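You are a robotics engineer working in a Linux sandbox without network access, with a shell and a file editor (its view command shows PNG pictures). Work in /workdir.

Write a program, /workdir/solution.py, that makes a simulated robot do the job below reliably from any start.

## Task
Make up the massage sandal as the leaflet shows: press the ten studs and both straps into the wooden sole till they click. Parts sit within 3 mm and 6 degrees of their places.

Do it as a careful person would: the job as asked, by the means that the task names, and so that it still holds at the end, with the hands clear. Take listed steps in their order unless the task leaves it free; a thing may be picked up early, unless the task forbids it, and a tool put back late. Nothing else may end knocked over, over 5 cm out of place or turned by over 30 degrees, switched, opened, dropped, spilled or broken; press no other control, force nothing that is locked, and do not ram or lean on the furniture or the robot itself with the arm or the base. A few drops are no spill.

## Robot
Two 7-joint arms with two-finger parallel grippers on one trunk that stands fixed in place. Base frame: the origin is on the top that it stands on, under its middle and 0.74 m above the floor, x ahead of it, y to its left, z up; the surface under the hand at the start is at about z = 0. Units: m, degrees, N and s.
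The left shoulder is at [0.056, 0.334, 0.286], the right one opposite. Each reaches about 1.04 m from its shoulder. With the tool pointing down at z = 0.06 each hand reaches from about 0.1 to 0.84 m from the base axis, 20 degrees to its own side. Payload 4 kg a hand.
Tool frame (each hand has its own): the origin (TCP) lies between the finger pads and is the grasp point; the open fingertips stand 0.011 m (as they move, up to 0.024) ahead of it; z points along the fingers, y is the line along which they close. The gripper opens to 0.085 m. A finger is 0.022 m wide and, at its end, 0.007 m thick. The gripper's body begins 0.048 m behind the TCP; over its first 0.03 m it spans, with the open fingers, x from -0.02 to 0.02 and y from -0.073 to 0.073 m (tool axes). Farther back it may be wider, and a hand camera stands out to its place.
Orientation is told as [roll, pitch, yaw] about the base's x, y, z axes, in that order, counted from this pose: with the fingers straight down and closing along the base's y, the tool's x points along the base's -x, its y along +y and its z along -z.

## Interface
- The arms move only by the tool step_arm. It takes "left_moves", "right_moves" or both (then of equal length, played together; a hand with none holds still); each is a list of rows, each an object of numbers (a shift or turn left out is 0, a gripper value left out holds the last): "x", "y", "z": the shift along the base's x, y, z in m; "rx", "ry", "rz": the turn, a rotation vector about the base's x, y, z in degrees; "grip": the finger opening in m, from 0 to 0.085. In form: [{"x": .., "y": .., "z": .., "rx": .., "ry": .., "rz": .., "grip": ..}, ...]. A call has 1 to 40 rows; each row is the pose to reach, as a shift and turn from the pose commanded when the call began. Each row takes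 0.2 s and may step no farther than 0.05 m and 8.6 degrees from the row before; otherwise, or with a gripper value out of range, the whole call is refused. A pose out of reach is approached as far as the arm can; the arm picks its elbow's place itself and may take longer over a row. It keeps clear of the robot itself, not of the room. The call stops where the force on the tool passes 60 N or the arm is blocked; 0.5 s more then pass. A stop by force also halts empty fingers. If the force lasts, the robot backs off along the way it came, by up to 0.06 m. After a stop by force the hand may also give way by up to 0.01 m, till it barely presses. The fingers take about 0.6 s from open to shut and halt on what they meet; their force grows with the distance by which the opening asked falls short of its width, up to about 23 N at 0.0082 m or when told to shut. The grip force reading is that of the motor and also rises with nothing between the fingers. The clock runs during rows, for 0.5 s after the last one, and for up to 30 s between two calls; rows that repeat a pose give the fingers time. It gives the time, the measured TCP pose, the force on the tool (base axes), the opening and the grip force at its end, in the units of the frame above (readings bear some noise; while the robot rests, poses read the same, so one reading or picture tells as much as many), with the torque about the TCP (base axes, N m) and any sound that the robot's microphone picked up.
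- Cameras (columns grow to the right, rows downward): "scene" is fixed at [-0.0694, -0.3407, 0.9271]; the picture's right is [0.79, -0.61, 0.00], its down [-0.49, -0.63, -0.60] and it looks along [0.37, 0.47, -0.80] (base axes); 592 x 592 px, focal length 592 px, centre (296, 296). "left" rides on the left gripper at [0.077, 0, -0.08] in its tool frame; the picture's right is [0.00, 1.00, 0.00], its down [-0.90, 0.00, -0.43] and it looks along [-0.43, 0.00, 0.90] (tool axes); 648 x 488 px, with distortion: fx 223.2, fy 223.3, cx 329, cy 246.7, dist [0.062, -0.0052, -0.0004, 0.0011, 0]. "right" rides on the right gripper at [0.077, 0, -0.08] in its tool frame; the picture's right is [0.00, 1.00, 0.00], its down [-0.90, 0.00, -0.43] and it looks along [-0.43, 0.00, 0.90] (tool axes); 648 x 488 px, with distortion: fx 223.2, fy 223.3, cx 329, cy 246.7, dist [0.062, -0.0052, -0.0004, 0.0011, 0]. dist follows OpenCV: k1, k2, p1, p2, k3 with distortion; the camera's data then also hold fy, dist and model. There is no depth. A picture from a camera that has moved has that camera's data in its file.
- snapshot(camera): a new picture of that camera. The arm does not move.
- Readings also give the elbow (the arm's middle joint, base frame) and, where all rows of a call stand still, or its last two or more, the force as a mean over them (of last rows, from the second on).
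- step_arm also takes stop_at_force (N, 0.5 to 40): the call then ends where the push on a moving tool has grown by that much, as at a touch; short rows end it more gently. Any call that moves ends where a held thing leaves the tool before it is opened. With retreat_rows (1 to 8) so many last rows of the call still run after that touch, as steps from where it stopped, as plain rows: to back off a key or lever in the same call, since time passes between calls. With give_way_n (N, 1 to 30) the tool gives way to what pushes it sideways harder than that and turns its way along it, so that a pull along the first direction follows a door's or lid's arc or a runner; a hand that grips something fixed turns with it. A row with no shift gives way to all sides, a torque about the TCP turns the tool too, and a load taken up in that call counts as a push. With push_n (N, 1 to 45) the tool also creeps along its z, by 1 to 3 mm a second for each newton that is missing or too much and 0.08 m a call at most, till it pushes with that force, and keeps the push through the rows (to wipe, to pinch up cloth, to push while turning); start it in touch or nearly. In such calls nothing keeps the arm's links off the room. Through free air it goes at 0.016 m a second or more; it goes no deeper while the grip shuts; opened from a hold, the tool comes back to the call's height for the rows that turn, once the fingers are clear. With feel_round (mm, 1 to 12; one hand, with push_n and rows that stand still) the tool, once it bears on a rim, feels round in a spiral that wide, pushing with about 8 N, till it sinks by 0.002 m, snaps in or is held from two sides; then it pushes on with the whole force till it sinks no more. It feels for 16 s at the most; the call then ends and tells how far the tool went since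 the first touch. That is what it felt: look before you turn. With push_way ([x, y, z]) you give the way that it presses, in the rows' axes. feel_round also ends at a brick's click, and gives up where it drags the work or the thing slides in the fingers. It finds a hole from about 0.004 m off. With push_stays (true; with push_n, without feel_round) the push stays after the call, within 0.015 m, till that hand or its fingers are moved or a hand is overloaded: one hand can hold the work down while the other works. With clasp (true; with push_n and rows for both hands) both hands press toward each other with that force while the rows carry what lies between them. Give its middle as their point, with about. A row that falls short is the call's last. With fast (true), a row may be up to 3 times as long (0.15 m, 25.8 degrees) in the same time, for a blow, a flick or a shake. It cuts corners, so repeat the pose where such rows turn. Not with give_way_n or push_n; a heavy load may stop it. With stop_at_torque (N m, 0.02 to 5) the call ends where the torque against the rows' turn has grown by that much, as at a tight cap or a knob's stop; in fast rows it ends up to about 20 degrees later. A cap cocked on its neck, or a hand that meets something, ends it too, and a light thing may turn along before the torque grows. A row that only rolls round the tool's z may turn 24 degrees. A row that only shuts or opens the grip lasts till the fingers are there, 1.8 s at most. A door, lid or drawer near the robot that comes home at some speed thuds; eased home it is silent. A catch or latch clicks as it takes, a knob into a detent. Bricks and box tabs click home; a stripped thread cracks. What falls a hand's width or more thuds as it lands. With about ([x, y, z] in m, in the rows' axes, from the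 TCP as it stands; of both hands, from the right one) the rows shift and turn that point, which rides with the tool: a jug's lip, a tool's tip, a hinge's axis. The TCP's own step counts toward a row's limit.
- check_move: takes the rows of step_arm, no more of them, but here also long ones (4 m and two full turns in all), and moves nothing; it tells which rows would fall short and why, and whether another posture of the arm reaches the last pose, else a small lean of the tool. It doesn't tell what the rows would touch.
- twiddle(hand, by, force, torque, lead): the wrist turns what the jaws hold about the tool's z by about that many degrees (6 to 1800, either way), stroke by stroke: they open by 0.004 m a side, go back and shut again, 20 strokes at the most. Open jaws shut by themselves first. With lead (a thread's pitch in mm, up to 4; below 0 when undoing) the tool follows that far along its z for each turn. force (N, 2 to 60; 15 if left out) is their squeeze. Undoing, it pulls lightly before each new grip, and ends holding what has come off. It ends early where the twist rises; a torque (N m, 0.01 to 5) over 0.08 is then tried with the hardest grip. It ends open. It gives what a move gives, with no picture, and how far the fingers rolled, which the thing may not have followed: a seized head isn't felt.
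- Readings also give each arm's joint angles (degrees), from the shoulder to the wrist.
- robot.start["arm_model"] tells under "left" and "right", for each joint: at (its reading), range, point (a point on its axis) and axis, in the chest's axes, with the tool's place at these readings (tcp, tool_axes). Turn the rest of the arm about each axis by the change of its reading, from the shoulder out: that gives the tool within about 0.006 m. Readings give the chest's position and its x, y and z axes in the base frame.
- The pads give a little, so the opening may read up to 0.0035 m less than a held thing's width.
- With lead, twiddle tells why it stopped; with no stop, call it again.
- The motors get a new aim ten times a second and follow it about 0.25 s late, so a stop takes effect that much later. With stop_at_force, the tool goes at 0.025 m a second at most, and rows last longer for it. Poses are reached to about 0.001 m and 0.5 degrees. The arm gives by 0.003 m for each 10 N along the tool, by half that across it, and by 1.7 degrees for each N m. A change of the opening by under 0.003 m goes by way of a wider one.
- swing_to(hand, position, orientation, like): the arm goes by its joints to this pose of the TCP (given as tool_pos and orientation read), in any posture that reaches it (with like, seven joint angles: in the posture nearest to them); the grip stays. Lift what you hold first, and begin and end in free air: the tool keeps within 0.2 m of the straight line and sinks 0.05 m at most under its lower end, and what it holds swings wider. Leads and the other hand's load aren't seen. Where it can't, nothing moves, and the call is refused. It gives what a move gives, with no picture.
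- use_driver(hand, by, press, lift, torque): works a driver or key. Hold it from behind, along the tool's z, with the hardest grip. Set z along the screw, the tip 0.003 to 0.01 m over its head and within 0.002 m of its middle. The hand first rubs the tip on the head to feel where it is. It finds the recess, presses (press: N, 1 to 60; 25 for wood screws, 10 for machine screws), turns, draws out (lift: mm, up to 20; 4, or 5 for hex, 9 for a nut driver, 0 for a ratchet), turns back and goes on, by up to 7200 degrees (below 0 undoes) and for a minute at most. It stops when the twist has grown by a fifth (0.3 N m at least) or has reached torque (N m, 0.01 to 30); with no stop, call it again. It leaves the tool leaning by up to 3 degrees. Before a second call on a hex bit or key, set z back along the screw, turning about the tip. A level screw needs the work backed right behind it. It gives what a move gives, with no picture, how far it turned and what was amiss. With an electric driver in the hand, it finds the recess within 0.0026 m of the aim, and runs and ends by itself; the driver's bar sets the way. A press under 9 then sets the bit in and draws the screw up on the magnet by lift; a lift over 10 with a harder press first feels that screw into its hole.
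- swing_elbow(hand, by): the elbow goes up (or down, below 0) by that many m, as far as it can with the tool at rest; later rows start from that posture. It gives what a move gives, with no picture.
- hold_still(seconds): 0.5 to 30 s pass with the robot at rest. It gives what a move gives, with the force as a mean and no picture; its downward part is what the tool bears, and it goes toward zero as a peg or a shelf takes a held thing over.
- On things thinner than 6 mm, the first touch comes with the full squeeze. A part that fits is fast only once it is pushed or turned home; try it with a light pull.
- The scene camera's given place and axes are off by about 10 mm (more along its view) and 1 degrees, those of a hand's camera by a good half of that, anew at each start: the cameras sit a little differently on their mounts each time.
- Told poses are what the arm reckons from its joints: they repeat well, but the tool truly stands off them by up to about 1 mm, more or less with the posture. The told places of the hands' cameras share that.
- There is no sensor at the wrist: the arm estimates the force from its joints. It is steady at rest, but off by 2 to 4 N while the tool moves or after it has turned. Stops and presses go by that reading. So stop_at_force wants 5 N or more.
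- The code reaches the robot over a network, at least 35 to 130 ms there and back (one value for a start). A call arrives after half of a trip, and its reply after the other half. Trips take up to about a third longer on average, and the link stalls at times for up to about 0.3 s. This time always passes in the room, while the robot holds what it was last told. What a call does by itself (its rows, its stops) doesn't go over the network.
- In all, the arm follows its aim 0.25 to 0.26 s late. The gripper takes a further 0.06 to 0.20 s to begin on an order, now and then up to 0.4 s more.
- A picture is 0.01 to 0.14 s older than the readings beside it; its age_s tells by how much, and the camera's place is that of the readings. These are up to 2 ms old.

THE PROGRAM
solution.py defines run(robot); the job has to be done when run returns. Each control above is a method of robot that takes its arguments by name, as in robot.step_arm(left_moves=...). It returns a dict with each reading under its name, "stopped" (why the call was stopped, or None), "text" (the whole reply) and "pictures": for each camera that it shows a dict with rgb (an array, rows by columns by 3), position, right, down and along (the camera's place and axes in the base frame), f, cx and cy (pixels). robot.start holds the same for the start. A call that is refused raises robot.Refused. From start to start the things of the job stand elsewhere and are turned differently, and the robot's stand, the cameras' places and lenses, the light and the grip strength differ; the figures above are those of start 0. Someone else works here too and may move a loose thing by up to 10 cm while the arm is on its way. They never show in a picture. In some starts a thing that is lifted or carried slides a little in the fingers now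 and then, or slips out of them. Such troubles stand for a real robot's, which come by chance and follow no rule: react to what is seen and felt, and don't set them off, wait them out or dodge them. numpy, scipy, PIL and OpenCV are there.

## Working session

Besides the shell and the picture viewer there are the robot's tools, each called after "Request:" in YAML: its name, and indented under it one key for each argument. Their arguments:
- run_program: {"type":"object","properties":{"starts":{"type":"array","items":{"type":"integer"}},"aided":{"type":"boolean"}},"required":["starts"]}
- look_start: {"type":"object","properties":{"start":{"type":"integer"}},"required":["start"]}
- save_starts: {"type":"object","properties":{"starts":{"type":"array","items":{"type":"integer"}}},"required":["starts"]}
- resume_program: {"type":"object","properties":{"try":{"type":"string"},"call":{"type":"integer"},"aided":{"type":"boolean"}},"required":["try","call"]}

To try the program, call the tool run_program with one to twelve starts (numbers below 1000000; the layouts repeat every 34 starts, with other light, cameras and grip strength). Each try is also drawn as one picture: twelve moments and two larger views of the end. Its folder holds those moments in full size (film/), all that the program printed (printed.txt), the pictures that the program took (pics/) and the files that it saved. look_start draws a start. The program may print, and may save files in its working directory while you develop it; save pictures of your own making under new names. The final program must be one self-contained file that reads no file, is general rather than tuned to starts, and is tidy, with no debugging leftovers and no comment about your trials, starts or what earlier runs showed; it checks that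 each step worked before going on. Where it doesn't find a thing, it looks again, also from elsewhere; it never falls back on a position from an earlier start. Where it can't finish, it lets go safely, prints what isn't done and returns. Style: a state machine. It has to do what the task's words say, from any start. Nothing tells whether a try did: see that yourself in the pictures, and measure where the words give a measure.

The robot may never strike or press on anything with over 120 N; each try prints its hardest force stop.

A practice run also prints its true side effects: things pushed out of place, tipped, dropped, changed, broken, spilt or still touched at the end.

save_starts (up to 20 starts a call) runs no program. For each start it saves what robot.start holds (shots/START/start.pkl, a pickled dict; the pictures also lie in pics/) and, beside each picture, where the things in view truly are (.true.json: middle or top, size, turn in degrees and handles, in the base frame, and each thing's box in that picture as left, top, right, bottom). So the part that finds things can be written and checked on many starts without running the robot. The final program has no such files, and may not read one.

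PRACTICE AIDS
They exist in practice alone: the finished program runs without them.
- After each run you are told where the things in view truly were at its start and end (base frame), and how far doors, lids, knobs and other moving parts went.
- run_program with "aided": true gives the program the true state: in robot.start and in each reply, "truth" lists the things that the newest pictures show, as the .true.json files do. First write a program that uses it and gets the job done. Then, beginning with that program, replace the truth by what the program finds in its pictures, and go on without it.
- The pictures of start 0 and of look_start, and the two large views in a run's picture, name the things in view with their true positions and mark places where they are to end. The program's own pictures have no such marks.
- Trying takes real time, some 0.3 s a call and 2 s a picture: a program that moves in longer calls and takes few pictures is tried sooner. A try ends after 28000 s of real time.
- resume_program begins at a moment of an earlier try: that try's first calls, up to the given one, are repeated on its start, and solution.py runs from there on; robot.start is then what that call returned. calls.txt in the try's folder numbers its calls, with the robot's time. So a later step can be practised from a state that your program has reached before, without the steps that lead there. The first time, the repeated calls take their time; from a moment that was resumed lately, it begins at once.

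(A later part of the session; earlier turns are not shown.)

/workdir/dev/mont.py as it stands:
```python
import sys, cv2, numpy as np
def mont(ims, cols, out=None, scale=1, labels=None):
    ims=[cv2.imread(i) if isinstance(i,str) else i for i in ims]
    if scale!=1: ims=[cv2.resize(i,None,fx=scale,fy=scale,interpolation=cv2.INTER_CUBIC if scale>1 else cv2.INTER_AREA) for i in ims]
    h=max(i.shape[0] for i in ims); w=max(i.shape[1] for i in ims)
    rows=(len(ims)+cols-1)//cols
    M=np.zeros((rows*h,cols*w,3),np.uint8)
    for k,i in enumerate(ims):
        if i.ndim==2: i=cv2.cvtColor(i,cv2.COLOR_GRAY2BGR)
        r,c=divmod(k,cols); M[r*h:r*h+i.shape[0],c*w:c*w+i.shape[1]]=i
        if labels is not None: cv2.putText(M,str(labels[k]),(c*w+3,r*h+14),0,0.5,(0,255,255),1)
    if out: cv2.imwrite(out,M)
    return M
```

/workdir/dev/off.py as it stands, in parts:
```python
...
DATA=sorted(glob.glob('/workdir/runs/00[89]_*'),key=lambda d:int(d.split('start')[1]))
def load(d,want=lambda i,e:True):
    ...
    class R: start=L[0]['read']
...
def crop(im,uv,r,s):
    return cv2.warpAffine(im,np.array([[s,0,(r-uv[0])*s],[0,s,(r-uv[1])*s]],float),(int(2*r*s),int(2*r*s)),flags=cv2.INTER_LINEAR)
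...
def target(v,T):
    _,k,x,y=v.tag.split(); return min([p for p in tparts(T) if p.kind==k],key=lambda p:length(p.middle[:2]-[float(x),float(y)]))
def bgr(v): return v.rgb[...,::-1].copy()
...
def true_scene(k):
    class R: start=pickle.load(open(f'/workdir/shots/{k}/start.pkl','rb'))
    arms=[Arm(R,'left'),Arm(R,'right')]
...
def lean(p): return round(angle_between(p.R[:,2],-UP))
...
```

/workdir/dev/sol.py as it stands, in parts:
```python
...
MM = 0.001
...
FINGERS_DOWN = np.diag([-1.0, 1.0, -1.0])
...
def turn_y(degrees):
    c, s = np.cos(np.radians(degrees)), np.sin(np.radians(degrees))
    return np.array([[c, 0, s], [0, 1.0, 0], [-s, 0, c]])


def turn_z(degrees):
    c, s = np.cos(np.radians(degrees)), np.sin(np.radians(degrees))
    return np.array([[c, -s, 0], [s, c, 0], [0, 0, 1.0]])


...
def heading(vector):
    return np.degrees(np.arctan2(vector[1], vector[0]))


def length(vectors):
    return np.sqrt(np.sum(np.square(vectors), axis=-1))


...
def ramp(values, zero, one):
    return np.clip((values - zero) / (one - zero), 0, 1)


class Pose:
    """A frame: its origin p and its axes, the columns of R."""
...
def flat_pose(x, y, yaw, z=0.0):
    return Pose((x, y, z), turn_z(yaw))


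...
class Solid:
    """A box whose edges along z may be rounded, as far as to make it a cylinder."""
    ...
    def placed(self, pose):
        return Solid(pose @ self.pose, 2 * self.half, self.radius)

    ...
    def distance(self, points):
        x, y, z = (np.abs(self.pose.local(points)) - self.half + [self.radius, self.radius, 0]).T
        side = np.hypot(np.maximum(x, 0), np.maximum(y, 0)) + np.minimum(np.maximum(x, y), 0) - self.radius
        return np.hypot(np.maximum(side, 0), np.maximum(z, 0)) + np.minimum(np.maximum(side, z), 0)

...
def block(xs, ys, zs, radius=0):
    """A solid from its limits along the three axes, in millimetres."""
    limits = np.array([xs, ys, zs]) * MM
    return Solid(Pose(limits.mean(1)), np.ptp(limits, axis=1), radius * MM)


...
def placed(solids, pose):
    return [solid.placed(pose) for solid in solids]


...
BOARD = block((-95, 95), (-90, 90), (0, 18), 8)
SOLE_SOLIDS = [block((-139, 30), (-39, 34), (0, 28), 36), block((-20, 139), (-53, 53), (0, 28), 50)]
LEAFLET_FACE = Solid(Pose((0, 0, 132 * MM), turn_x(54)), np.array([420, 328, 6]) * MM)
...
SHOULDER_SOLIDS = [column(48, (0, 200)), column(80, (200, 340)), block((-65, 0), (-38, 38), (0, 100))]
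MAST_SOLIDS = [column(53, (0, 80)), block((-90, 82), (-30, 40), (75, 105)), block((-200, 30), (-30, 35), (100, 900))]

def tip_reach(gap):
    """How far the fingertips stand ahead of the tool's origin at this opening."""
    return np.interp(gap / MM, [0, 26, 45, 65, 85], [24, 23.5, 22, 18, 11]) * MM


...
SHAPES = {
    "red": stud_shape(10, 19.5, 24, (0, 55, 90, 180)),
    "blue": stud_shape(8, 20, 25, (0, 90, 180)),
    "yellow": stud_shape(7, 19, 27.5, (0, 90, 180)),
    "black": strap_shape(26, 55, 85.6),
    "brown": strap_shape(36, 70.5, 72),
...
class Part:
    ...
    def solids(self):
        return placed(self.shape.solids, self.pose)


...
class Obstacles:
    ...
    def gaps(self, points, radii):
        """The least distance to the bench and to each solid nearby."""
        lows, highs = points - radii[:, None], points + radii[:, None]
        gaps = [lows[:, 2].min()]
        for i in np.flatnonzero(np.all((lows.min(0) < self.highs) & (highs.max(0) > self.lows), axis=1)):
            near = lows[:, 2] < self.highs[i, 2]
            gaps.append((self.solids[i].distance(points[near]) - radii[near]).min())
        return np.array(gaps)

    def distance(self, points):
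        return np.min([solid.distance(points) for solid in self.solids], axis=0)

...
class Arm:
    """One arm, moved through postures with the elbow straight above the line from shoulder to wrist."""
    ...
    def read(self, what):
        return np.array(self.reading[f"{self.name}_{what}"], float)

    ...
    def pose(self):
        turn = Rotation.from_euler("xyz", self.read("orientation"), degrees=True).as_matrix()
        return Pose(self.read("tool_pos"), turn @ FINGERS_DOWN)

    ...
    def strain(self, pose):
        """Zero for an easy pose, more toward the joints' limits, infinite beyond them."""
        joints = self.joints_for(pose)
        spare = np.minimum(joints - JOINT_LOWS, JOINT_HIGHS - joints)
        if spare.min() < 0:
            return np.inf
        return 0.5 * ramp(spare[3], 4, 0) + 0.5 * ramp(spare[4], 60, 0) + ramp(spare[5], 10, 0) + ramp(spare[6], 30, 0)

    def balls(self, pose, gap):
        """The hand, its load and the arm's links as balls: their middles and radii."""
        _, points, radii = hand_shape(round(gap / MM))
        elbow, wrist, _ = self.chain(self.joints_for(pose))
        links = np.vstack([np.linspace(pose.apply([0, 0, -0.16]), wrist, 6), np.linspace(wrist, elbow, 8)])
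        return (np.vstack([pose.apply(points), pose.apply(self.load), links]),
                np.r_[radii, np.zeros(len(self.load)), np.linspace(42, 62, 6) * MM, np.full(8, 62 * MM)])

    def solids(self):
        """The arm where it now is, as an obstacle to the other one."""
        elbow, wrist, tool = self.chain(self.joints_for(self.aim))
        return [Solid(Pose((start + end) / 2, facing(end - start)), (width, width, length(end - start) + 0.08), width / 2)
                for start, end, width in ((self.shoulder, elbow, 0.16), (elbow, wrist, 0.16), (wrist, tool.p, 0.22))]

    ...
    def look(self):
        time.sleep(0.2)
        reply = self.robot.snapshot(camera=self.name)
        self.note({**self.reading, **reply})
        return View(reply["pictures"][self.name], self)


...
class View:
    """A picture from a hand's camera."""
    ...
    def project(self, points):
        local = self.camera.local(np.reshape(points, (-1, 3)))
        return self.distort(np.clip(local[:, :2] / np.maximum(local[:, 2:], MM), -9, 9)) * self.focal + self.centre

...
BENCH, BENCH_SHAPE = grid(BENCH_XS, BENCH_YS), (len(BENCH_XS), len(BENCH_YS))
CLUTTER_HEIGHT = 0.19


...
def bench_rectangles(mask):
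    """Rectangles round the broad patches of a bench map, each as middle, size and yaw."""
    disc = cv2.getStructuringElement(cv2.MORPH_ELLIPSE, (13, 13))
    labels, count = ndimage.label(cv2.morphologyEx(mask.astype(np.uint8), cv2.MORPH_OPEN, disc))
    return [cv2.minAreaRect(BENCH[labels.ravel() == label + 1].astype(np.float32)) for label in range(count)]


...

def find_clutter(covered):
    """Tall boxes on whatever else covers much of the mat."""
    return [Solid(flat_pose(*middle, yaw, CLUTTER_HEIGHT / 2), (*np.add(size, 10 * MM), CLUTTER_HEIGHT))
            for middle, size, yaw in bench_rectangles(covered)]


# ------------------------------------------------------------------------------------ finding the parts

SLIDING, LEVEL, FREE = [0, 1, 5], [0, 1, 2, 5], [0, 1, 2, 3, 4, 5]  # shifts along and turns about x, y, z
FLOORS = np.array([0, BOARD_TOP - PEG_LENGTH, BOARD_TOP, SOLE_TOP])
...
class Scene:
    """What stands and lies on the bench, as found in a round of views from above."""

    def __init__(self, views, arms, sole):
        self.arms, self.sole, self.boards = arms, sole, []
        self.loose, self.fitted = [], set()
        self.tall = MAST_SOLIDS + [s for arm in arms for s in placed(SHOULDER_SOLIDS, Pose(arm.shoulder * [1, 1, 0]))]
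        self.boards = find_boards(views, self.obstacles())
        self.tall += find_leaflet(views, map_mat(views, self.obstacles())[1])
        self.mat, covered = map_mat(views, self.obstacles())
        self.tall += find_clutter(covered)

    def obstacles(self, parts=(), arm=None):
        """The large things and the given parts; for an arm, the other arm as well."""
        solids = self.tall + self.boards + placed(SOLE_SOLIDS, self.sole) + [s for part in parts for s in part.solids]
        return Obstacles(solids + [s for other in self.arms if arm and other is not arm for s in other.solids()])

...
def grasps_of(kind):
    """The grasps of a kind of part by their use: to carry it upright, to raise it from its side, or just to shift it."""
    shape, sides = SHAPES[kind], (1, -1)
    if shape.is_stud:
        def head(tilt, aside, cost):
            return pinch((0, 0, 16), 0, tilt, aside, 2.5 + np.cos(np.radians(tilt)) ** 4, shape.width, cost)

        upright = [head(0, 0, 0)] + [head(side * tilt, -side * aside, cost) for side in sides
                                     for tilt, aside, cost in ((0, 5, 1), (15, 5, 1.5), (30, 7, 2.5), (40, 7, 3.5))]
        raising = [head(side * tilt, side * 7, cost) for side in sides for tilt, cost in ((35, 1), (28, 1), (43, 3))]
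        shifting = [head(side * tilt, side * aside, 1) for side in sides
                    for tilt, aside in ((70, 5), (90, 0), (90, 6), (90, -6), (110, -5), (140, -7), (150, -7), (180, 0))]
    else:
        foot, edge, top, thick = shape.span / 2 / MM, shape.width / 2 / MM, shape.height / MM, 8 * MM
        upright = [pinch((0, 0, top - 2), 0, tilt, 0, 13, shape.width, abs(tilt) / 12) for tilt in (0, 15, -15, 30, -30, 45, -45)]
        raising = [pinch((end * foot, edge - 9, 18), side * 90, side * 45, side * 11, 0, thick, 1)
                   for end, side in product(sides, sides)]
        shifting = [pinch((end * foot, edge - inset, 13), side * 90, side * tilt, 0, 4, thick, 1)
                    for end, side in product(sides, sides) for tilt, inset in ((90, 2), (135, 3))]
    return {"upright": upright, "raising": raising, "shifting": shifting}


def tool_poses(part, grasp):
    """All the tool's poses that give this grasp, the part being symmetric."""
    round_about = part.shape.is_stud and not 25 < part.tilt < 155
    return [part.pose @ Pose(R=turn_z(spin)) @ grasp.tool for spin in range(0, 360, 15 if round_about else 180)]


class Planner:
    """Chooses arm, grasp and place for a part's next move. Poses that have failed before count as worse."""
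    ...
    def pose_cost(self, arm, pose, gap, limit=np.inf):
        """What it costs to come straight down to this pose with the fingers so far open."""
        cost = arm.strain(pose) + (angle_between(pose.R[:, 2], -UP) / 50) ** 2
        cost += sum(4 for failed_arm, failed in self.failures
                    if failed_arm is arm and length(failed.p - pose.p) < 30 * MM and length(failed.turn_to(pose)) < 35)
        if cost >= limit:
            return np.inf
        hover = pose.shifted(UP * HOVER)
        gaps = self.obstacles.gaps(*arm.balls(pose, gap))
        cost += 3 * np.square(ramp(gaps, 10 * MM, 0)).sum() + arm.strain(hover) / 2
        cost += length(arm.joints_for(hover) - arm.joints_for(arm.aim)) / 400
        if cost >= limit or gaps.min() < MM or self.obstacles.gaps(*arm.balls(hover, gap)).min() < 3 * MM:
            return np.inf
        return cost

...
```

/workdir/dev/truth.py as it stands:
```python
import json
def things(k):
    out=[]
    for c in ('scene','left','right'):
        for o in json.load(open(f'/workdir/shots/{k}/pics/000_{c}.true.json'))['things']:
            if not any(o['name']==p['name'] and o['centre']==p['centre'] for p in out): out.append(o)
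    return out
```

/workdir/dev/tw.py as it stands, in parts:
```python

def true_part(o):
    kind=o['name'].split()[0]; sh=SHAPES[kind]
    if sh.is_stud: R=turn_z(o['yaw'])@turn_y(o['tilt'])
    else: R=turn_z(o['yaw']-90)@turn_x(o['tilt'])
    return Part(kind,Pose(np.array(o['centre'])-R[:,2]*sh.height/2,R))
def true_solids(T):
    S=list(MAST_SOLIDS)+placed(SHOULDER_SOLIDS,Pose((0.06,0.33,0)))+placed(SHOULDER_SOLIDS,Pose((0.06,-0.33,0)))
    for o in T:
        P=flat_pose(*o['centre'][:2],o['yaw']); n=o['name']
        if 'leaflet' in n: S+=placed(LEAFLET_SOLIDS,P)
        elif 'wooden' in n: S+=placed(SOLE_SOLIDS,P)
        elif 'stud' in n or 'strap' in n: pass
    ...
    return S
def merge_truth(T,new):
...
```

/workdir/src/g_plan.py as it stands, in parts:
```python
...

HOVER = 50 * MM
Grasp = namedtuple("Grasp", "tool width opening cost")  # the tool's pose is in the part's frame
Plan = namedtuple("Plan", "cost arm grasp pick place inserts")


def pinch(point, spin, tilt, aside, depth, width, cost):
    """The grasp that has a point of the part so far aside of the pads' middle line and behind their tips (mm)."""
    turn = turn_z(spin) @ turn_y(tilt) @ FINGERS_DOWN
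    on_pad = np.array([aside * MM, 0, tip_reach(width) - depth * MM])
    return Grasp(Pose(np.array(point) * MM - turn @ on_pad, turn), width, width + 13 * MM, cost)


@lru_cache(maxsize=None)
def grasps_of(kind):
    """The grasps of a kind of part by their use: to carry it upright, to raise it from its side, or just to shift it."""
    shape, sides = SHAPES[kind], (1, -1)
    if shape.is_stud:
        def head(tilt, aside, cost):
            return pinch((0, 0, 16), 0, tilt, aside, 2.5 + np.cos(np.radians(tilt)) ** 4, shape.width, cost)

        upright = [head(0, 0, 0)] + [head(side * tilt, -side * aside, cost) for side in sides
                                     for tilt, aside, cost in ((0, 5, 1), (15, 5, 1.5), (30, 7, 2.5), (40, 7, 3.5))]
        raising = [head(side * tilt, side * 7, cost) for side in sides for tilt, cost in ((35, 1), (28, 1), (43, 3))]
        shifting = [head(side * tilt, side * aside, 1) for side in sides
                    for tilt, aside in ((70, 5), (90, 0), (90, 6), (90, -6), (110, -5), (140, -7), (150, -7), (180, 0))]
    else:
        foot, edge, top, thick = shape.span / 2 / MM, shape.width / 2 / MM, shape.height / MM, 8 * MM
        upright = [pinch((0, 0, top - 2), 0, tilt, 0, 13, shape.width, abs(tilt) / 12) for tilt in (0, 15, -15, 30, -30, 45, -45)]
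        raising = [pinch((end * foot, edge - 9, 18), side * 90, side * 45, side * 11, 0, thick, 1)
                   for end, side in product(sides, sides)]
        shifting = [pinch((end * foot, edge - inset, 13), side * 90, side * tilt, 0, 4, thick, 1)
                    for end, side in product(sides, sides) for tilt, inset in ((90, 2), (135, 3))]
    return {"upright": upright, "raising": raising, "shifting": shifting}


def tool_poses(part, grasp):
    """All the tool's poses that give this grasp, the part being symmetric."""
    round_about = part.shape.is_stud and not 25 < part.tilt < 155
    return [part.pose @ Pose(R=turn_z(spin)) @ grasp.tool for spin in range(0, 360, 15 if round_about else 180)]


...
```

View /workdir/v/u3.png

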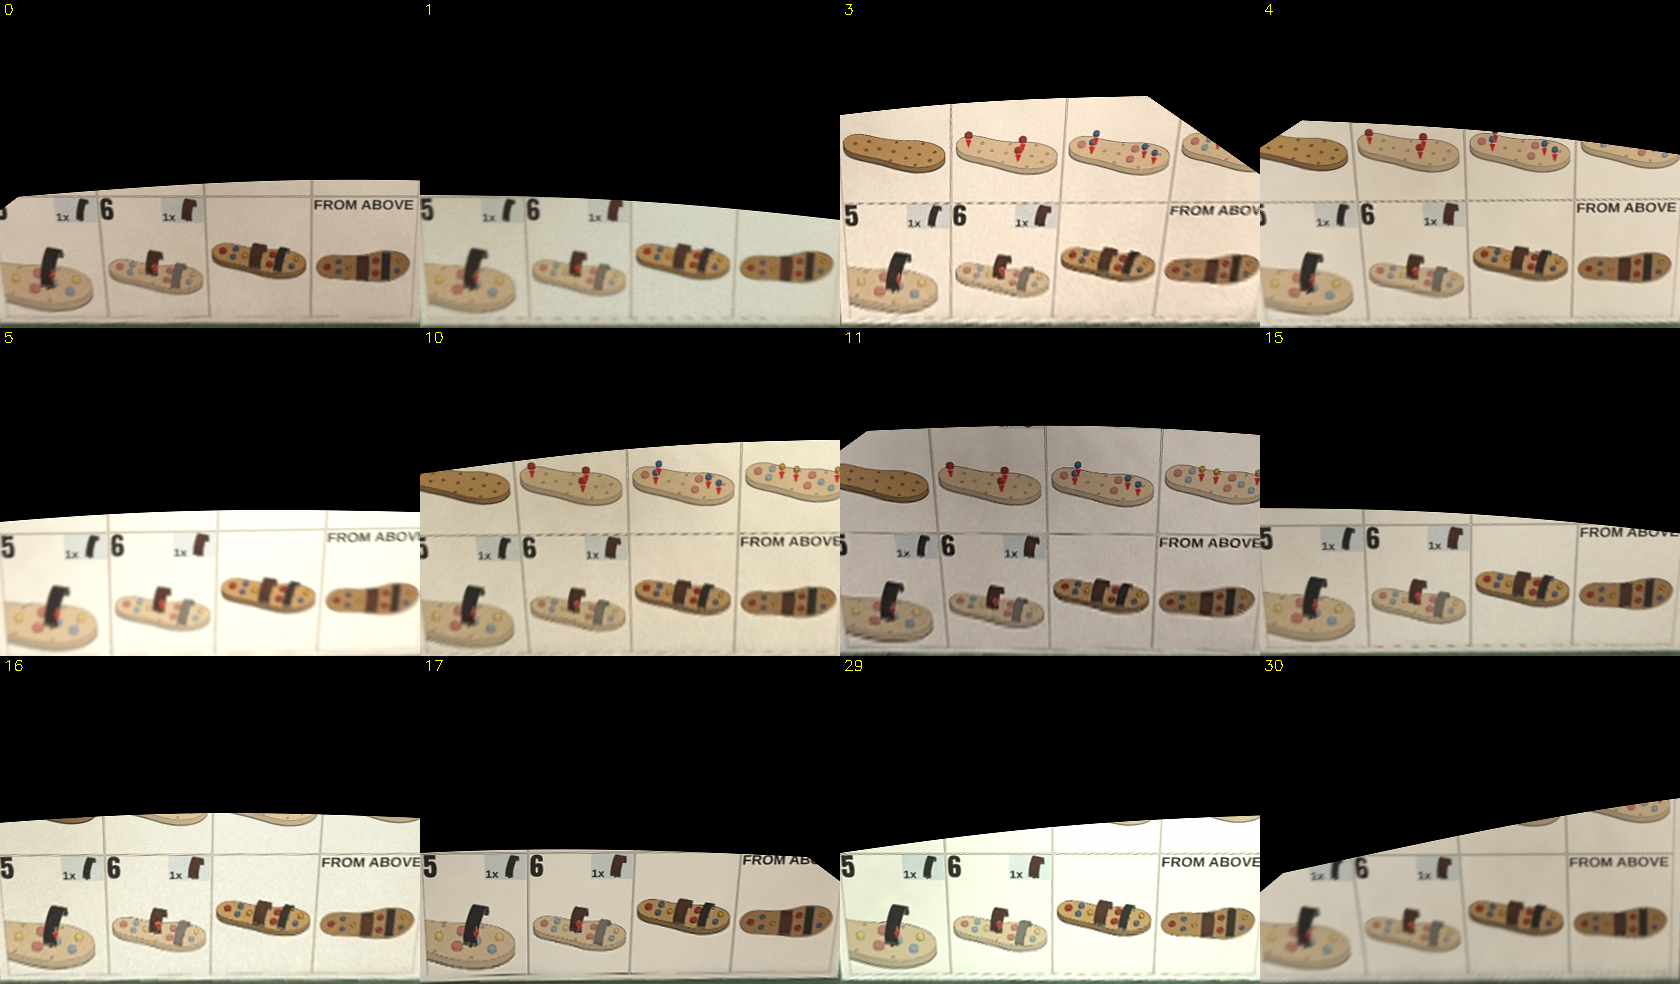

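```bash
cd /workdir && python - <<'E'
import re
def sub(f,a,b):
    s=open(f).read(); assert s.count(a)==1,(f,a,s.count(a)); open(f,'w').write(s.replace(a,b))
open('dev/ed.py','w').write('''def sub(f,a,b):
    f='/workdir/src/'+{'a':'a_head','b':'b_geom','c':'c_shapes','d':'d_arm','e':'e_view','f':'f_find','g':'g_plan','h':'h_job'}[f]+'.py' if len(f)==1 else f
    s=open(f).read(); assert s.count(a)==1,(f,a,s.count(a)); open(f,'w').write(s.replace(a,b))
''')
exec(open('dev/ed.py').read())
sub('c','SOLE_SOLIDS = [block((-139, 30), (-39, 34), (0, 28), 36), block((-20, 139), (-53, 53), (0, 28), 50)]',
'''SOLE_SOLIDS = [block((-138, 20), (-42, 37), (0, 28), 39), block((-63, 111), (-50, 39), (0, 28), 44),
               block((-2, 127), (-45, 52), (0, 28), 48), block((50, 138), (-33, 49), (0, 28), 41)]''')
sub('c','''        """The least distance to the bench and to each solid nearby."""
        lows, highs = points - radii[:, None], points + radii[:, None]
        gaps = [lows[:, 2].min()]
        for i in np.flatnonzero(np.all((lows.min(0) < self.highs) & (highs.max(0) > self.lows), axis=1)):
            near = lows[:, 2] < self.highs[i, 2]
            gaps.append((self.solids[i].distance(points[near]) - radii[near]).min())
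        return np.array(gaps)
''','''        """The least distance to what lies wholly below the balls, and to what rises beside them."""
        lows, highs = points - radii[:, None], points + radii[:, None]
        lowest = lows[:, 2].min()
        gaps = np.array([lowest, np.inf])
        for i in np.flatnonzero(np.all((lows.min(0) < self.highs) & (highs.max(0) > self.lows), axis=1)):
            near, beside = lows[:, 2] < self.highs[i, 2], int(self.highs[i, 2] - self.HORIZON > lowest)
            gaps[beside] = min(gaps[beside], (self.solids[i].distance(points[near]) - radii[near]).min())
        return gaps
''')
sub('g','cost += 3 * np.square(ramp(gaps, 10 * MM, 0)).sum() + arm.strain(hover) / 2','cost += 4 * ramp(gaps[1], 12 * MM, 0) ** 2 + arm.strain(hover) / 2')
sub('g','((0, 5, 1), (15, 5, 1.5), (30, 7, 2.5), (40, 7, 3.5))','((0, 5, 1.5), (15, 5, 2), (30, 7, 3), (40, 7, 4))')
E
cat > /tmp/u4.py <<'E'
exec(open('/workdir/dev/off.py').read())
for k,kind,xy in ((4,'brown',(.14,.361)),(19,'black',(.3,0)),(24,'yellow',(.256,.056)),(30,'red',(.194,.392))):
    sc=true_scene(k); p=min([p for p in sc.loose if p.kind==kind],key=lambda p:length(p.middle[:2]-xy))
    print(k,kind,p.middle*1000,p.tilt,p.floor*1000,heading(p.pose.R[:,0]),'sole',sc.sole.p*1000,heading(sc.sole.R[:,0]),[(b.pose.p*1000,heading(b.pose.R[:,0])) for b in sc.boards])
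    P=Planner(sc,p,[])
    for use,G in grasps_of(kind).items():
        for g in G:
            o=[]
            for a in sc.arms:
                c=[(P.obstacles.gaps(*a.balls(t,g.opening))*1000,lean(t)) for t in tool_poses(p,g) if np.isfinite(a.strain(t)) and lean(t)<100]
                if c: o.append((a.name[0],max(c,key=lambda c:c[0].min())))
            if o: print('  ',use,lean(g.tool),o)
E
python /tmp/u4.py
```

```text
4 brown [140. 361.  35.] 0.0 -0.2500000000000002 87.0 sole [279. 149.   0.] -94.0 [(array([273., 405.,   9.]), np.float64(-90.0)), (array([ 273., -145.,    9.]), np.float64(-90.0))]
   upright 0 [('r', (array([ 56.76, -48.2 ]), 0))]
   upright 15 [('r', (array([ 54.31, -49.44]), 15))]
   upright 30 [('r', (array([ 52.8 , -52.64]), 30))]
   upright 45 [('l', (array([52.35, -1.47]), 45))]
   raising 45 [('l', (array([ 2.37, -9.72]), 45))]
   raising 45 [('r', (array([  2.37, -47.78]), 45))]
   raising 45 [('l', (array([ 2.37, -9.72]), 45)), ('r', (array([  2.37, -47.78]), 45))]
   shifting 90 [('l', (array([-92.25, -46.85]), 90))]
   shifting 90 [('l', (array([-92.25, -47.25]), 90))]
19 black [ 374. -219.   28.] 0.0 0.5000000000000004 8.0 sole [330. 172.   0.] -93.0 [(array([323., 455.,   9.]), np.float64(-90.0)), (array([323., -95.,   9.]), np.float64(-90.0))]
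   upright 0 [('l', (array([ 23.54, -27.15]), 0)), ('r', (array([ 23.54, -27.15]), 0))]
   upright 15 [('l', (array([ 21.12, -26.73]), 15))]
   upright 15 [('l', (array([ 21.12, -26.73]), 15)), ('r', (array([ 21.12, -26.73]), 15))]
   upright 30 [('l', (array([ 19.71, -24.42]), 30))]
   upright 30 [('l', (array([ 19.71, -24.42]), 30)), ('r', (array([ 19.71, -24.42]), 30))]
   upright 45 [('l', (array([ 19.38, -21.96]), 45))]
   upright 45 [('l', (array([ 19.38, -21.96]), 45)), ('r', (array([ 19.4 , -22.23]), 45))]
   raising 45 [('l', (array([ 3.12, -4.13]), 45)), ('r', (array([ 3.12, -4.13]), 45))]
   raising 45 [('l', (array([ 3.12, -8.97]), 45)), ('r', (array([ 3.12, -8.97]), 45))]
   raising 45 [('r', (array([ 3.12, -8.97]), 45))]
   shifting 90 [('l', (array([-91.5 , -72.52]), 90)), ('r', (array([-91.5 , -72.52]), 90))]
   shifting 90 [('r', (array([-91.5 , -69.45]), 90))]
24 yellow [256.  56.   7.] 90.0 0.0 93.0 sole [289. 178.   0.] -80.0 [(array([323., 455.,   9.]), np.float64(-90.0)), (array([336., -88.,   9.]), np.float64(-87.0))]
   upright 0 [('l', (array([-55.  , -67.63]), 90))]
   upright 0 [('l', (array([-50.  , -67.63]), 90))]
   upright 15 [('l', (array([-73.38, -21.15]), 75))]
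   upright 40 [('r', (array([-14.65, -16.71]), 50))]
   upright 0 [('l', (array([-60., -64.]), 90))]
   upright 15 [('l', (array([-27.2 , -21.15]), 75))]
   raising 35 [('r', (array([-16.01, -16.2 ]), 55))]
   raising 43 [('r', (array([  2.39, -15.09]), 47))]
   shifting 70 [('r', (array([ 2.88, -6.98]), 20))]
   shifting 90 [('l', (array([ 4.81, -8.36]), 0)), ('r', (array([ 4.81, -8.36]), 0))]
   shifting 90 [('l', (array([ 4.81, -3.53]), 0)), ('r', (array([ 4.81, -3.53]), 0))]
   shifting 90 [('l', (array([  4.81, -10.81]), 0)), ('r', (array([  4.81, -10.81]), 0))]
   shifting 110 [('r', (array([  2.88, -10.54]), 20))]
   shifting 180 [('r', (array([-55.  , -55.21]), 90))]
   shifting 70 [('r', (array([ 2.88, -6.98]), 20))]
   shifting 90 [('l', (array([ 4.81, -8.36]), 0)), ('r', (array([ 4.81, -8.36]), 0))]
   shifting 90 [('l', (array([ 4.81, -3.53]), 0)), ('r', (array([ 4.81, -3.53]), 0))]
   shifting 90 [('l', (array([  4.81, -10.81]), 0)), ('r', (array([  4.81, -10.81]), 0))]
   shifting 110 [('l', (array([  2.88, -10.54]), 20)), ('r', (array([  2.88, -10.54]), 20))]
   shifting 140 [('l', (array([ -3.93, -11.07]), 50))]
   shifting 150 [('l', (array([-27.94, -11.23]), 60))]
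   shifting 180 [('r', (array([-55.  , -55.21]), 90))]
30 red [194. 392.  12.] 180.0 0.06836511144506577 -99.0 sole [281. 193.   0.] -109.0 [(array([323., 455.,   9.]), np.float64(-90.0)), (array([323., -95.,   9.]), np.float64(-90.0))]
   shifting 90 [('l', (array([-97.  ,  -5.32]), 90)), ('r', (array([-97., -31.]), 90))]
   shifting 90 [('l', (array([-91.  ,  -5.32]), 90)), ('r', (array([-91., -37.]), 90))]
   shifting 90 [('l', (array([-103.  ,   -5.32]), 90)), ('r', (array([-103.,  -48.]), 90))]
   shifting 110 [('l', (array([-60.97,  -5.93]), 70)), ('r', (array([-60.97, -35.69]), 70))]
   shifting 140 [('l', (array([-5.24,  0.36]), 40)), ('r', (array([-5.24,  1.39]), 40))]
   shifting 150 [('l', (array([-3.07,  7.34]), 30)), ('r', (array([-3.07,  6.75]), 30))]
   shifting 90 [('r', (array([-54., -54.]), 90))]
   shifting 90 [('r', (array([-48.  , -43.92]), 90))]
   shifting 90 [('r', (array([-60.  , -43.81]), 90))]
   shifting 110 [('l', (array([-15.78, -23.1 ]), 70)), ('r', (array([-15.78, -16.56]), 70))]
   shifting 140 [('r', (array([-5.24,  0.08]), 40))]
   shifting 150 [('r', (array([-3.07,  6.75]), 30))]
```

```bash
cd /workdir && cat > /tmp/u5.py <<'E'
exec(open('/workdir/dev/off.py').read())
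ims=[]
for k,p in ((4,(.14,.361,.03)),(19,(.374,-.219,.03)),(24,(.256,.056,0.01)),(30,(.194,.392,.01))):
    S=pickle.load(open(f'shots/{k}/start.pkl','rb'))
    class R: start=S
    for c in ('scene','left','right'):
        v=View(S['pictures'][c],Arm(R,'left')); ims.append(crop(bgr(v),v.project(p)[0],70,3))
    print(k,[(o['name'],o['centre'],o['yaw']) for o in things(k) if length(np.subtract(o['centre'],p)[:2])<0.17])
mont(ims,3,'v/u5.png')
E
python /tmp/u5.py
```

```text
4 [('brown instep strap', [0.14, 0.361, 0.035], 177.0), ('sandal parts board', [0.273, 0.405, 0.009], -90.0)]
19 [('blue massage stud', [0.443, -0.088, 0.012], -15.0), ('black toe strap', [0.374, -0.219, 0.028], 98.0), ('sandal parts board', [0.323, -0.095, 0.009], -90.0), ('upturned shoe', [0.478, -0.33, 0.08], -90.0)]
24 [('wooden sole', [0.289, 0.178, 0.014], -80.0), ('blue massage stud', [0.156, 0.027, 0.012], -72.0), ('yellow massage stud', [0.256, 0.056, 0.007], 3.0), ('yellow massage stud', [0.224, -0.048, 0.014], -21.0), ('sandal parts board', [0.336, -0.088, 0.009], -87.0)]
30 [('yellow massage stud', [0.194, 0.456, 0.014], 162.0), ('red massage stud', [0.194, 0.392, 0.012], -9.0), ('blue massage stud', [0.064, 0.437, 0.012], 146.0), ('sandal parts board', [0.323, 0.455, 0.009], -90.0)]
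```

View /workdir/v/u5.png

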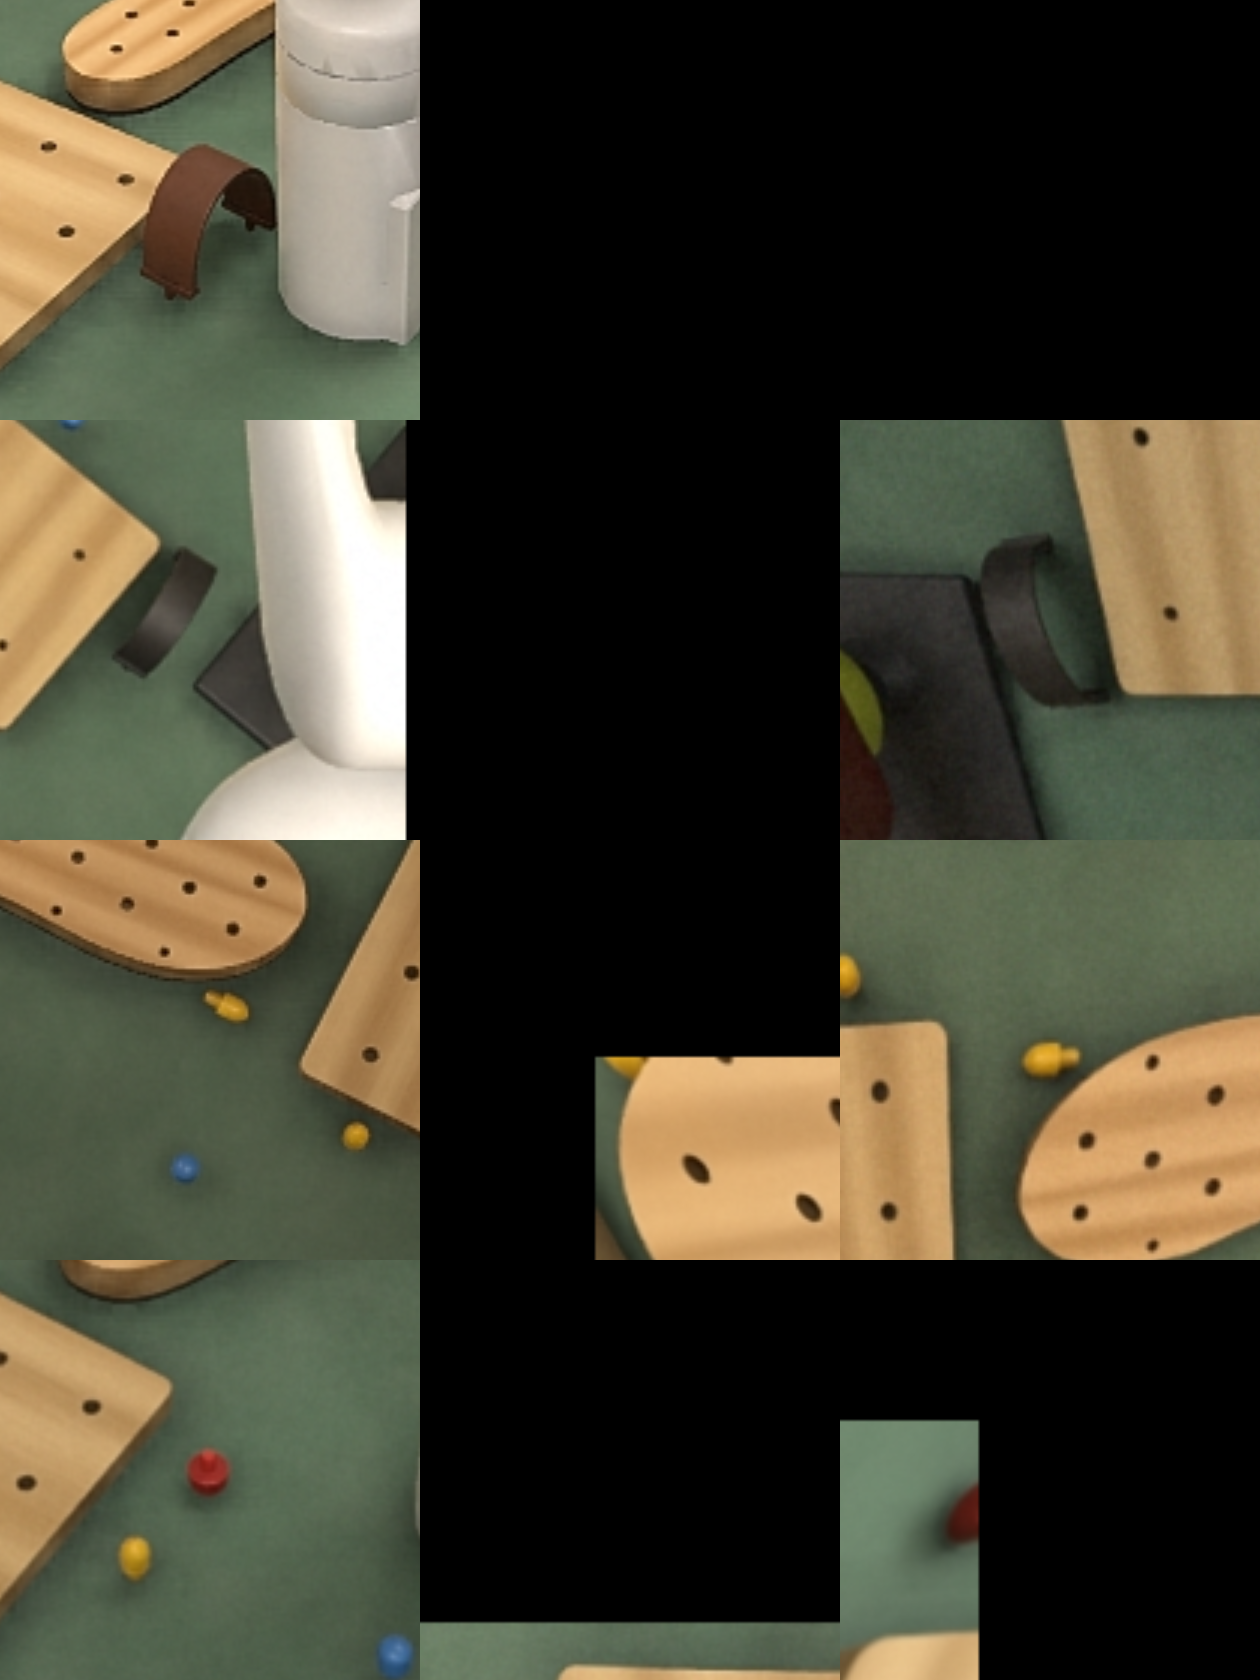

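```bash
cd /workdir && cat > /tmp/u6.py <<'E'
exec(open('/workdir/dev/off.py').read())
ims=[]
for d in (DATA[0],DATA[3]):
    arms,V,T=load(d,lambda i,e:e['tag']=='survey' and e['cam']=='right')
    ims+=[bgr(V[i]) for i in (0,3,4)]
mont(ims,3,'v/u6.png',0.8)
for k in range(34): print(k,[(o['name'][:8],o['centre'][:2],o['yaw']) for o in things(k) if not any(w in o['name'] for w in ('stud','strap','sole','board'))])
E
python /tmp/u6.py
```

```text
0 [('sandal l', [0.595, 0.105], -91.0)]
1 [('sandal l', [0.608, 0.25], -87.0)]
2 [('sandal l', [0.604, 0.143], -85.0), ('upturned', [0.478, -0.33], -90.0)]
3 [('sandal l', [0.521, 0.138], -94.0), ('upturned', [0.428, -0.38], -90.0)]
4 [('upturned', [0.428, -0.38], -90.0), ('sandal l', [0.551, 0.083], -85.0)]
5 [('sandal l', [0.593, 0.182], -91.0), ('upturned', [0.478, -0.33], -90.0)]
6 [('upturned', [0.478, -0.33], -90.0), ('sandal l', [0.593, 0.247], -98.0)]
7 [('sandal l', [0.601, 0.223], -88.0)]
8 [('sandal l', [0.597, 0.196], -92.0)]
9 [('sandal l', [0.603, 0.219], -96.0)]
10 [('sandal l', [0.539, 0.045], -94.0), ('upturned', [0.428, -0.38], -90.0)]
11 [('sandal l', [0.519, 0.047], -89.0), ('upturned', [0.428, -0.38], -90.0)]
12 [('sandal l', [0.593, 0.09], -95.0), ('upturned', [0.478, -0.33], -90.0)]
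13 [('sandal l', [0.606, 0.246], -97.0), ('upturned', [0.478, -0.33], -90.0)]
14 [('sandal l', [0.582, 0.117], -89.0), ('upturned', [0.478, -0.38], -90.0)]
15 [('sandal l', [0.592, 0.232], -87.0)]
16 [('sandal l', [0.57, 0.204], -91.0), ('upturned', [0.478, -0.33], -90.0)]
17 [('sandal l', [0.601, 0.14], -91.0)]
18 [('sandal l', [0.589, 0.082], -92.0)]
19 [('sandal l', [0.605, 0.146], -89.0), ('upturned', [0.478, -0.33], -90.0)]
20 [('upturned', [0.478, -0.33], -90.0), ('sandal l', [0.609, 0.145], -86.0)]
21 [('sandal l', [0.598, 0.138], -83.0), ('upturned', [0.478, -0.33], -90.0)]
22 [('sandal l', [0.596, 0.125], -81.0)]
23 [('sandal l', [0.547, 0.152], -96.0), ('upturned', [0.428, -0.38], -90.0)]
24 [('sandal l', [0.582, 0.113], -93.0), ('upturned', [0.478, -0.33], -90.0)]
25 [('upturned', [0.478, -0.33], -90.0)]
26 [('sandal l', [0.602, 0.146], -89.0), ('upturned', [0.478, -0.33], -90.0)]
27 [('sandal l', [0.615, 0.178], -91.0), ('upturned', [0.478, -0.33], -90.0)]
28 [('upturned', [0.478, -0.33], -90.0), ('sandal l', [0.597, 0.228], -82.0)]
29 [('sandal l', [0.588, 0.225], -95.0)]
30 [('sandal l', [0.603, 0.147], -99.0)]
31 [('sandal l', [0.61, 0.188], -91.0)]
32 [('upturned', [0.428, -0.38], -90.0), ('sandal l', [0.552, 0.087], -86.0)]
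33 [('sandal l', [0.617, 0.194], -85.0)]
```

View /workdir/v/u6.png

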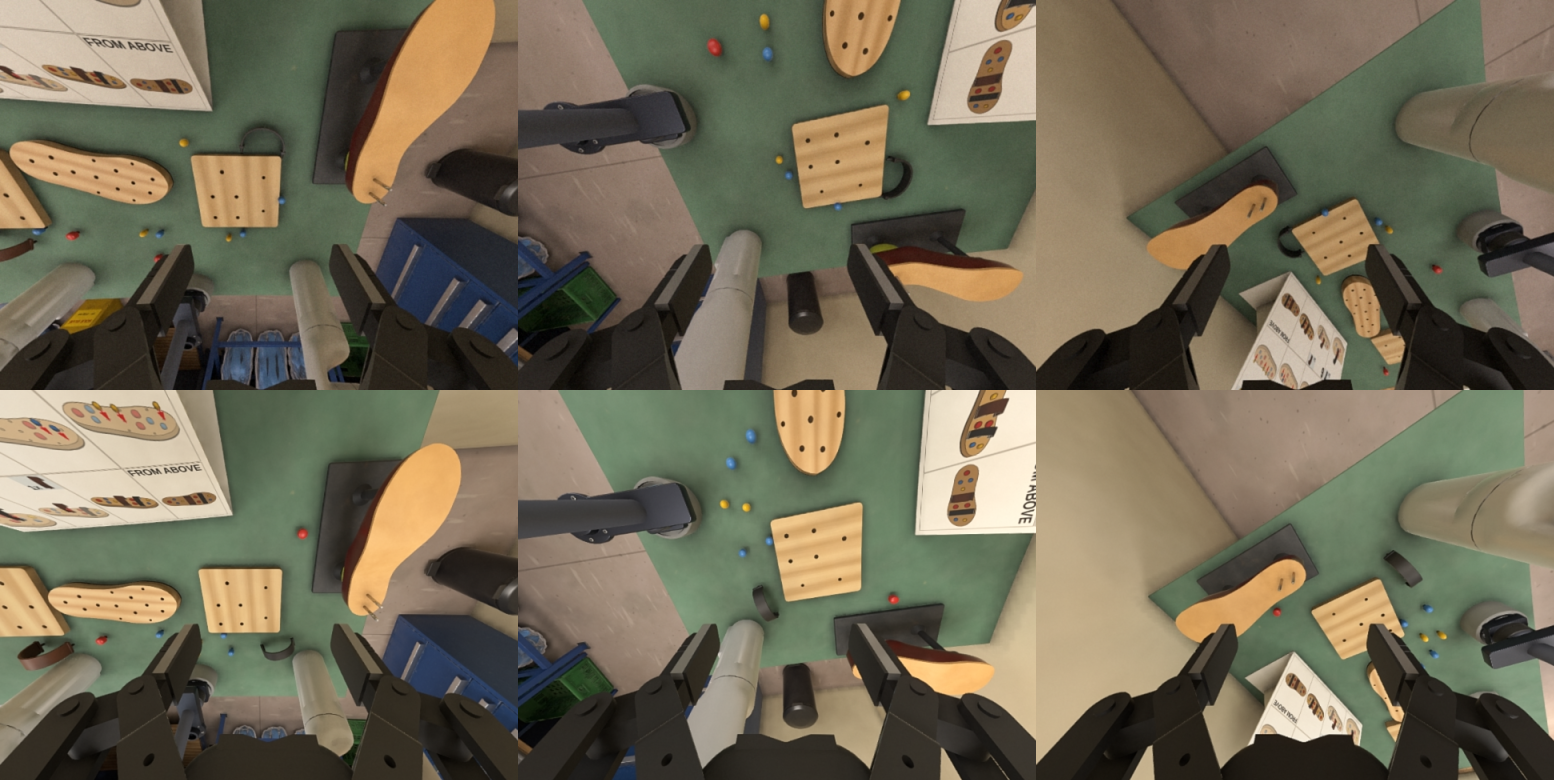

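```bash
cd /workdir && python - <<'E'
exec(open('dev/ed.py').read())
sub('f','''def find_clutter(covered):
    """Tall boxes on whatever else covers much of the mat."""
    return [Solid(flat_pose(*middle, yaw, CLUTTER_HEIGHT / 2), (*np.add(size, 10 * MM), CLUTTER_HEIGHT))
            for middle, size, yaw in bench_rectangles(covered)]
''','''def find_clutter(covered):
    """Whatever else covers much of the mat is given the room of a shoe on its stand: a plate with a tall body on it."""
    solids = []
    for middle, size, yaw in bench_rectangles(covered):
        body = np.array(size) - 24 * MM * (np.array(size) == min(size))
        solids += [Solid(flat_pose(*middle, yaw, PLATE_HEIGHT / 2), (*np.add(size, 10 * MM), PLATE_HEIGHT)),
                   Solid(flat_pose(*middle, yaw, SHOE_HEIGHT / 2), (*body, SHOE_HEIGHT), min(body.min() / 2, 50 * MM))]
    return solids
''')
sub('f','CLUTTER_HEIGHT = 0.19\n','PLATE_HEIGHT, SHOE_HEIGHT = 15 * MM, 165 * MM\n')
sub('f','''    """What stands and lies on the bench, as found in a round of views from above."""

    def __init__(self, views, arms, sole):
        self.arms, self.sole, self.boards = arms, sole, []
        self.loose, self.fitted = [], set()
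        self.tall = MAST_SOLIDS + [s for arm in arms for s in placed(SHOULDER_SOLIDS, Pose(arm.shoulder * [1, 1, 0]))]
        self.boards''','''    """What is known to stand and lie on the bench."""

    def __init__(self, arms):
        self.arms, self.sole, self.loose, self.fitted = arms, None, [], set()
        self.fixed = MAST_SOLIDS + [s for arm in arms for s in placed(SHOULDER_SOLIDS, Pose(arm.shoulder * [1, 1, 0]))]
        self.tall, self.boards = self.fixed + [UNSEEN_THINGS], []

    def map_large_things(self, views, sole):
        self.sole, self.tall, self.boards = sole, list(self.fixed), []
        self.boards''')
sub('f','''        solids = self.tall + self.boards + placed(SOLE_SOLIDS, self.sole) + [s for part in parts for s in part.solids]
''','''        solids = self.tall + self.boards + [s for part in parts for s in part.solids]
        solids += placed(SOLE_SOLIDS, self.sole) if self.sole else []
''')
sub('c','''

def tip_reach''','''UNSEEN_THINGS = block((200, 800), (-500, 700), (0, 275))
UNSEEN_PARTS = block((0, 800), (-500, 800), (0, 80))


def tip_reach''')
s=open('src/g_plan.py').read()
s=s[:s.index('HOVER = 50')]+'''HOVER = 50 * MM
RELEASE_SLACK = 8 * MM
Grasp = namedtuple("Grasp", "tool width opening cost")  # the tool's pose is in the part's frame
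Plan = namedtuple("Plan", "cost arm grasp pick place inserts")


def pinches(spot, width, ways):
    """Grasps that close along the y of a frame on the part, each with a wide and with a narrow opening.

    A way gives the tool's tilt about that y, how far the spot lies aside of the pads' middle line and behind
    their tips (mm), and a cost."""
    grasps = []
    for tilt, aside, depth, cost in ways:
        for side in (1, -1) if tilt % 180 or aside else (1,):
            turn = turn_y(side * tilt) @ FINGERS_DOWN
            tool = spot @ Pose(-turn @ [side * aside * MM, 0, tip_reach(width) - depth * MM], turn)
            grasps += [Grasp(tool, width, width + 13 * MM, cost), Grasp(tool, width, width + 6 * MM, cost + 2)]
    return grasps


@lru_cache(maxsize=None)
def grasps_of(kind):
    """The grasps of a kind of part by their use: to press it in, to stand it up on the mat, or just to shift it."""
    shape = SHAPES[kind]
    if shape.is_stud:
        ways = {
            "press": [(0, 0, 3.5, 0), (0, 5, 3.5, 1.5), (15, -5, 3.4, 2), (30, -7, 3, 3), (40, -7, 2.8, 4)],
            "stand": [(35, 7, 3, 1), (28, 7, 3, 1.5), (43, 7, 2.8, 2)],
            "shift": [(90, 0, 3, 1), (90, 6, 3, 2), (90, -6, 3, 2), (70, 5, 3, 2), (110, -5, 3, 2), (50, 7, 3, 3),
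                      (130, -7, 3, 3), (135, 7, 3, 1), (150, 7, 3, 1), (180, 0, 3.5, 1)],
        }
        return {use: pinches(Pose((0, 0, 16 * MM)), shape.width, ways[use]) for use in ways}
    crown = Pose((0, 0, shape.height - 2 * MM))
    grasps = {"press": pinches(crown, shape.width, [(tilt, 0, 13, tilt / 12) for tilt in (0, 15, 30, 45)]),
              "stand": pinches(crown, shape.width, [(55, 0, 13, 4)]), "shift": []}
    for end in (1, -1):
        foot = flat_pose(end * shape.span / 2, shape.width / 2 - 9 * MM, 90, 18 * MM)
        grasps["stand"] += pinches(foot, 8 * MM, [(45, 11, 0, 1)])[:2]
    return grasps


def tool_poses(part, grasp):
    """All the tool's poses that give this grasp, the part being symmetric."""
    round_about = part.shape.is_stud and not 25 < part.tilt < 155
    return [part.pose @ Pose(R=turn_z(spin)) @ grasp.tool for spin in range(0, 360, 15 if round_about else 180)]
'''
open('/tmp/g_new.py','w').write(s)
E
cat > /tmp/u7.py <<'E'
exec(open('/workdir/dev/off.py').read())
ims=[]
for d in DATA:
    k=int(d.split('start')[1])
    if k not in (0,16,17,4): continue
    arms,V,T=load(d,lambda i,e:e['tag'].startswith(('close black','close brown')))
    for v in V:
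        p=target(v,T)
        if p.tilt>80 or k==4: ims.append(crop(bgr(v),v.project(p.middle)[0],65,4))
mont(ims,4,'v/u7.png',0.85)
E
python /tmp/u7.py
```

```text
(no output)
```

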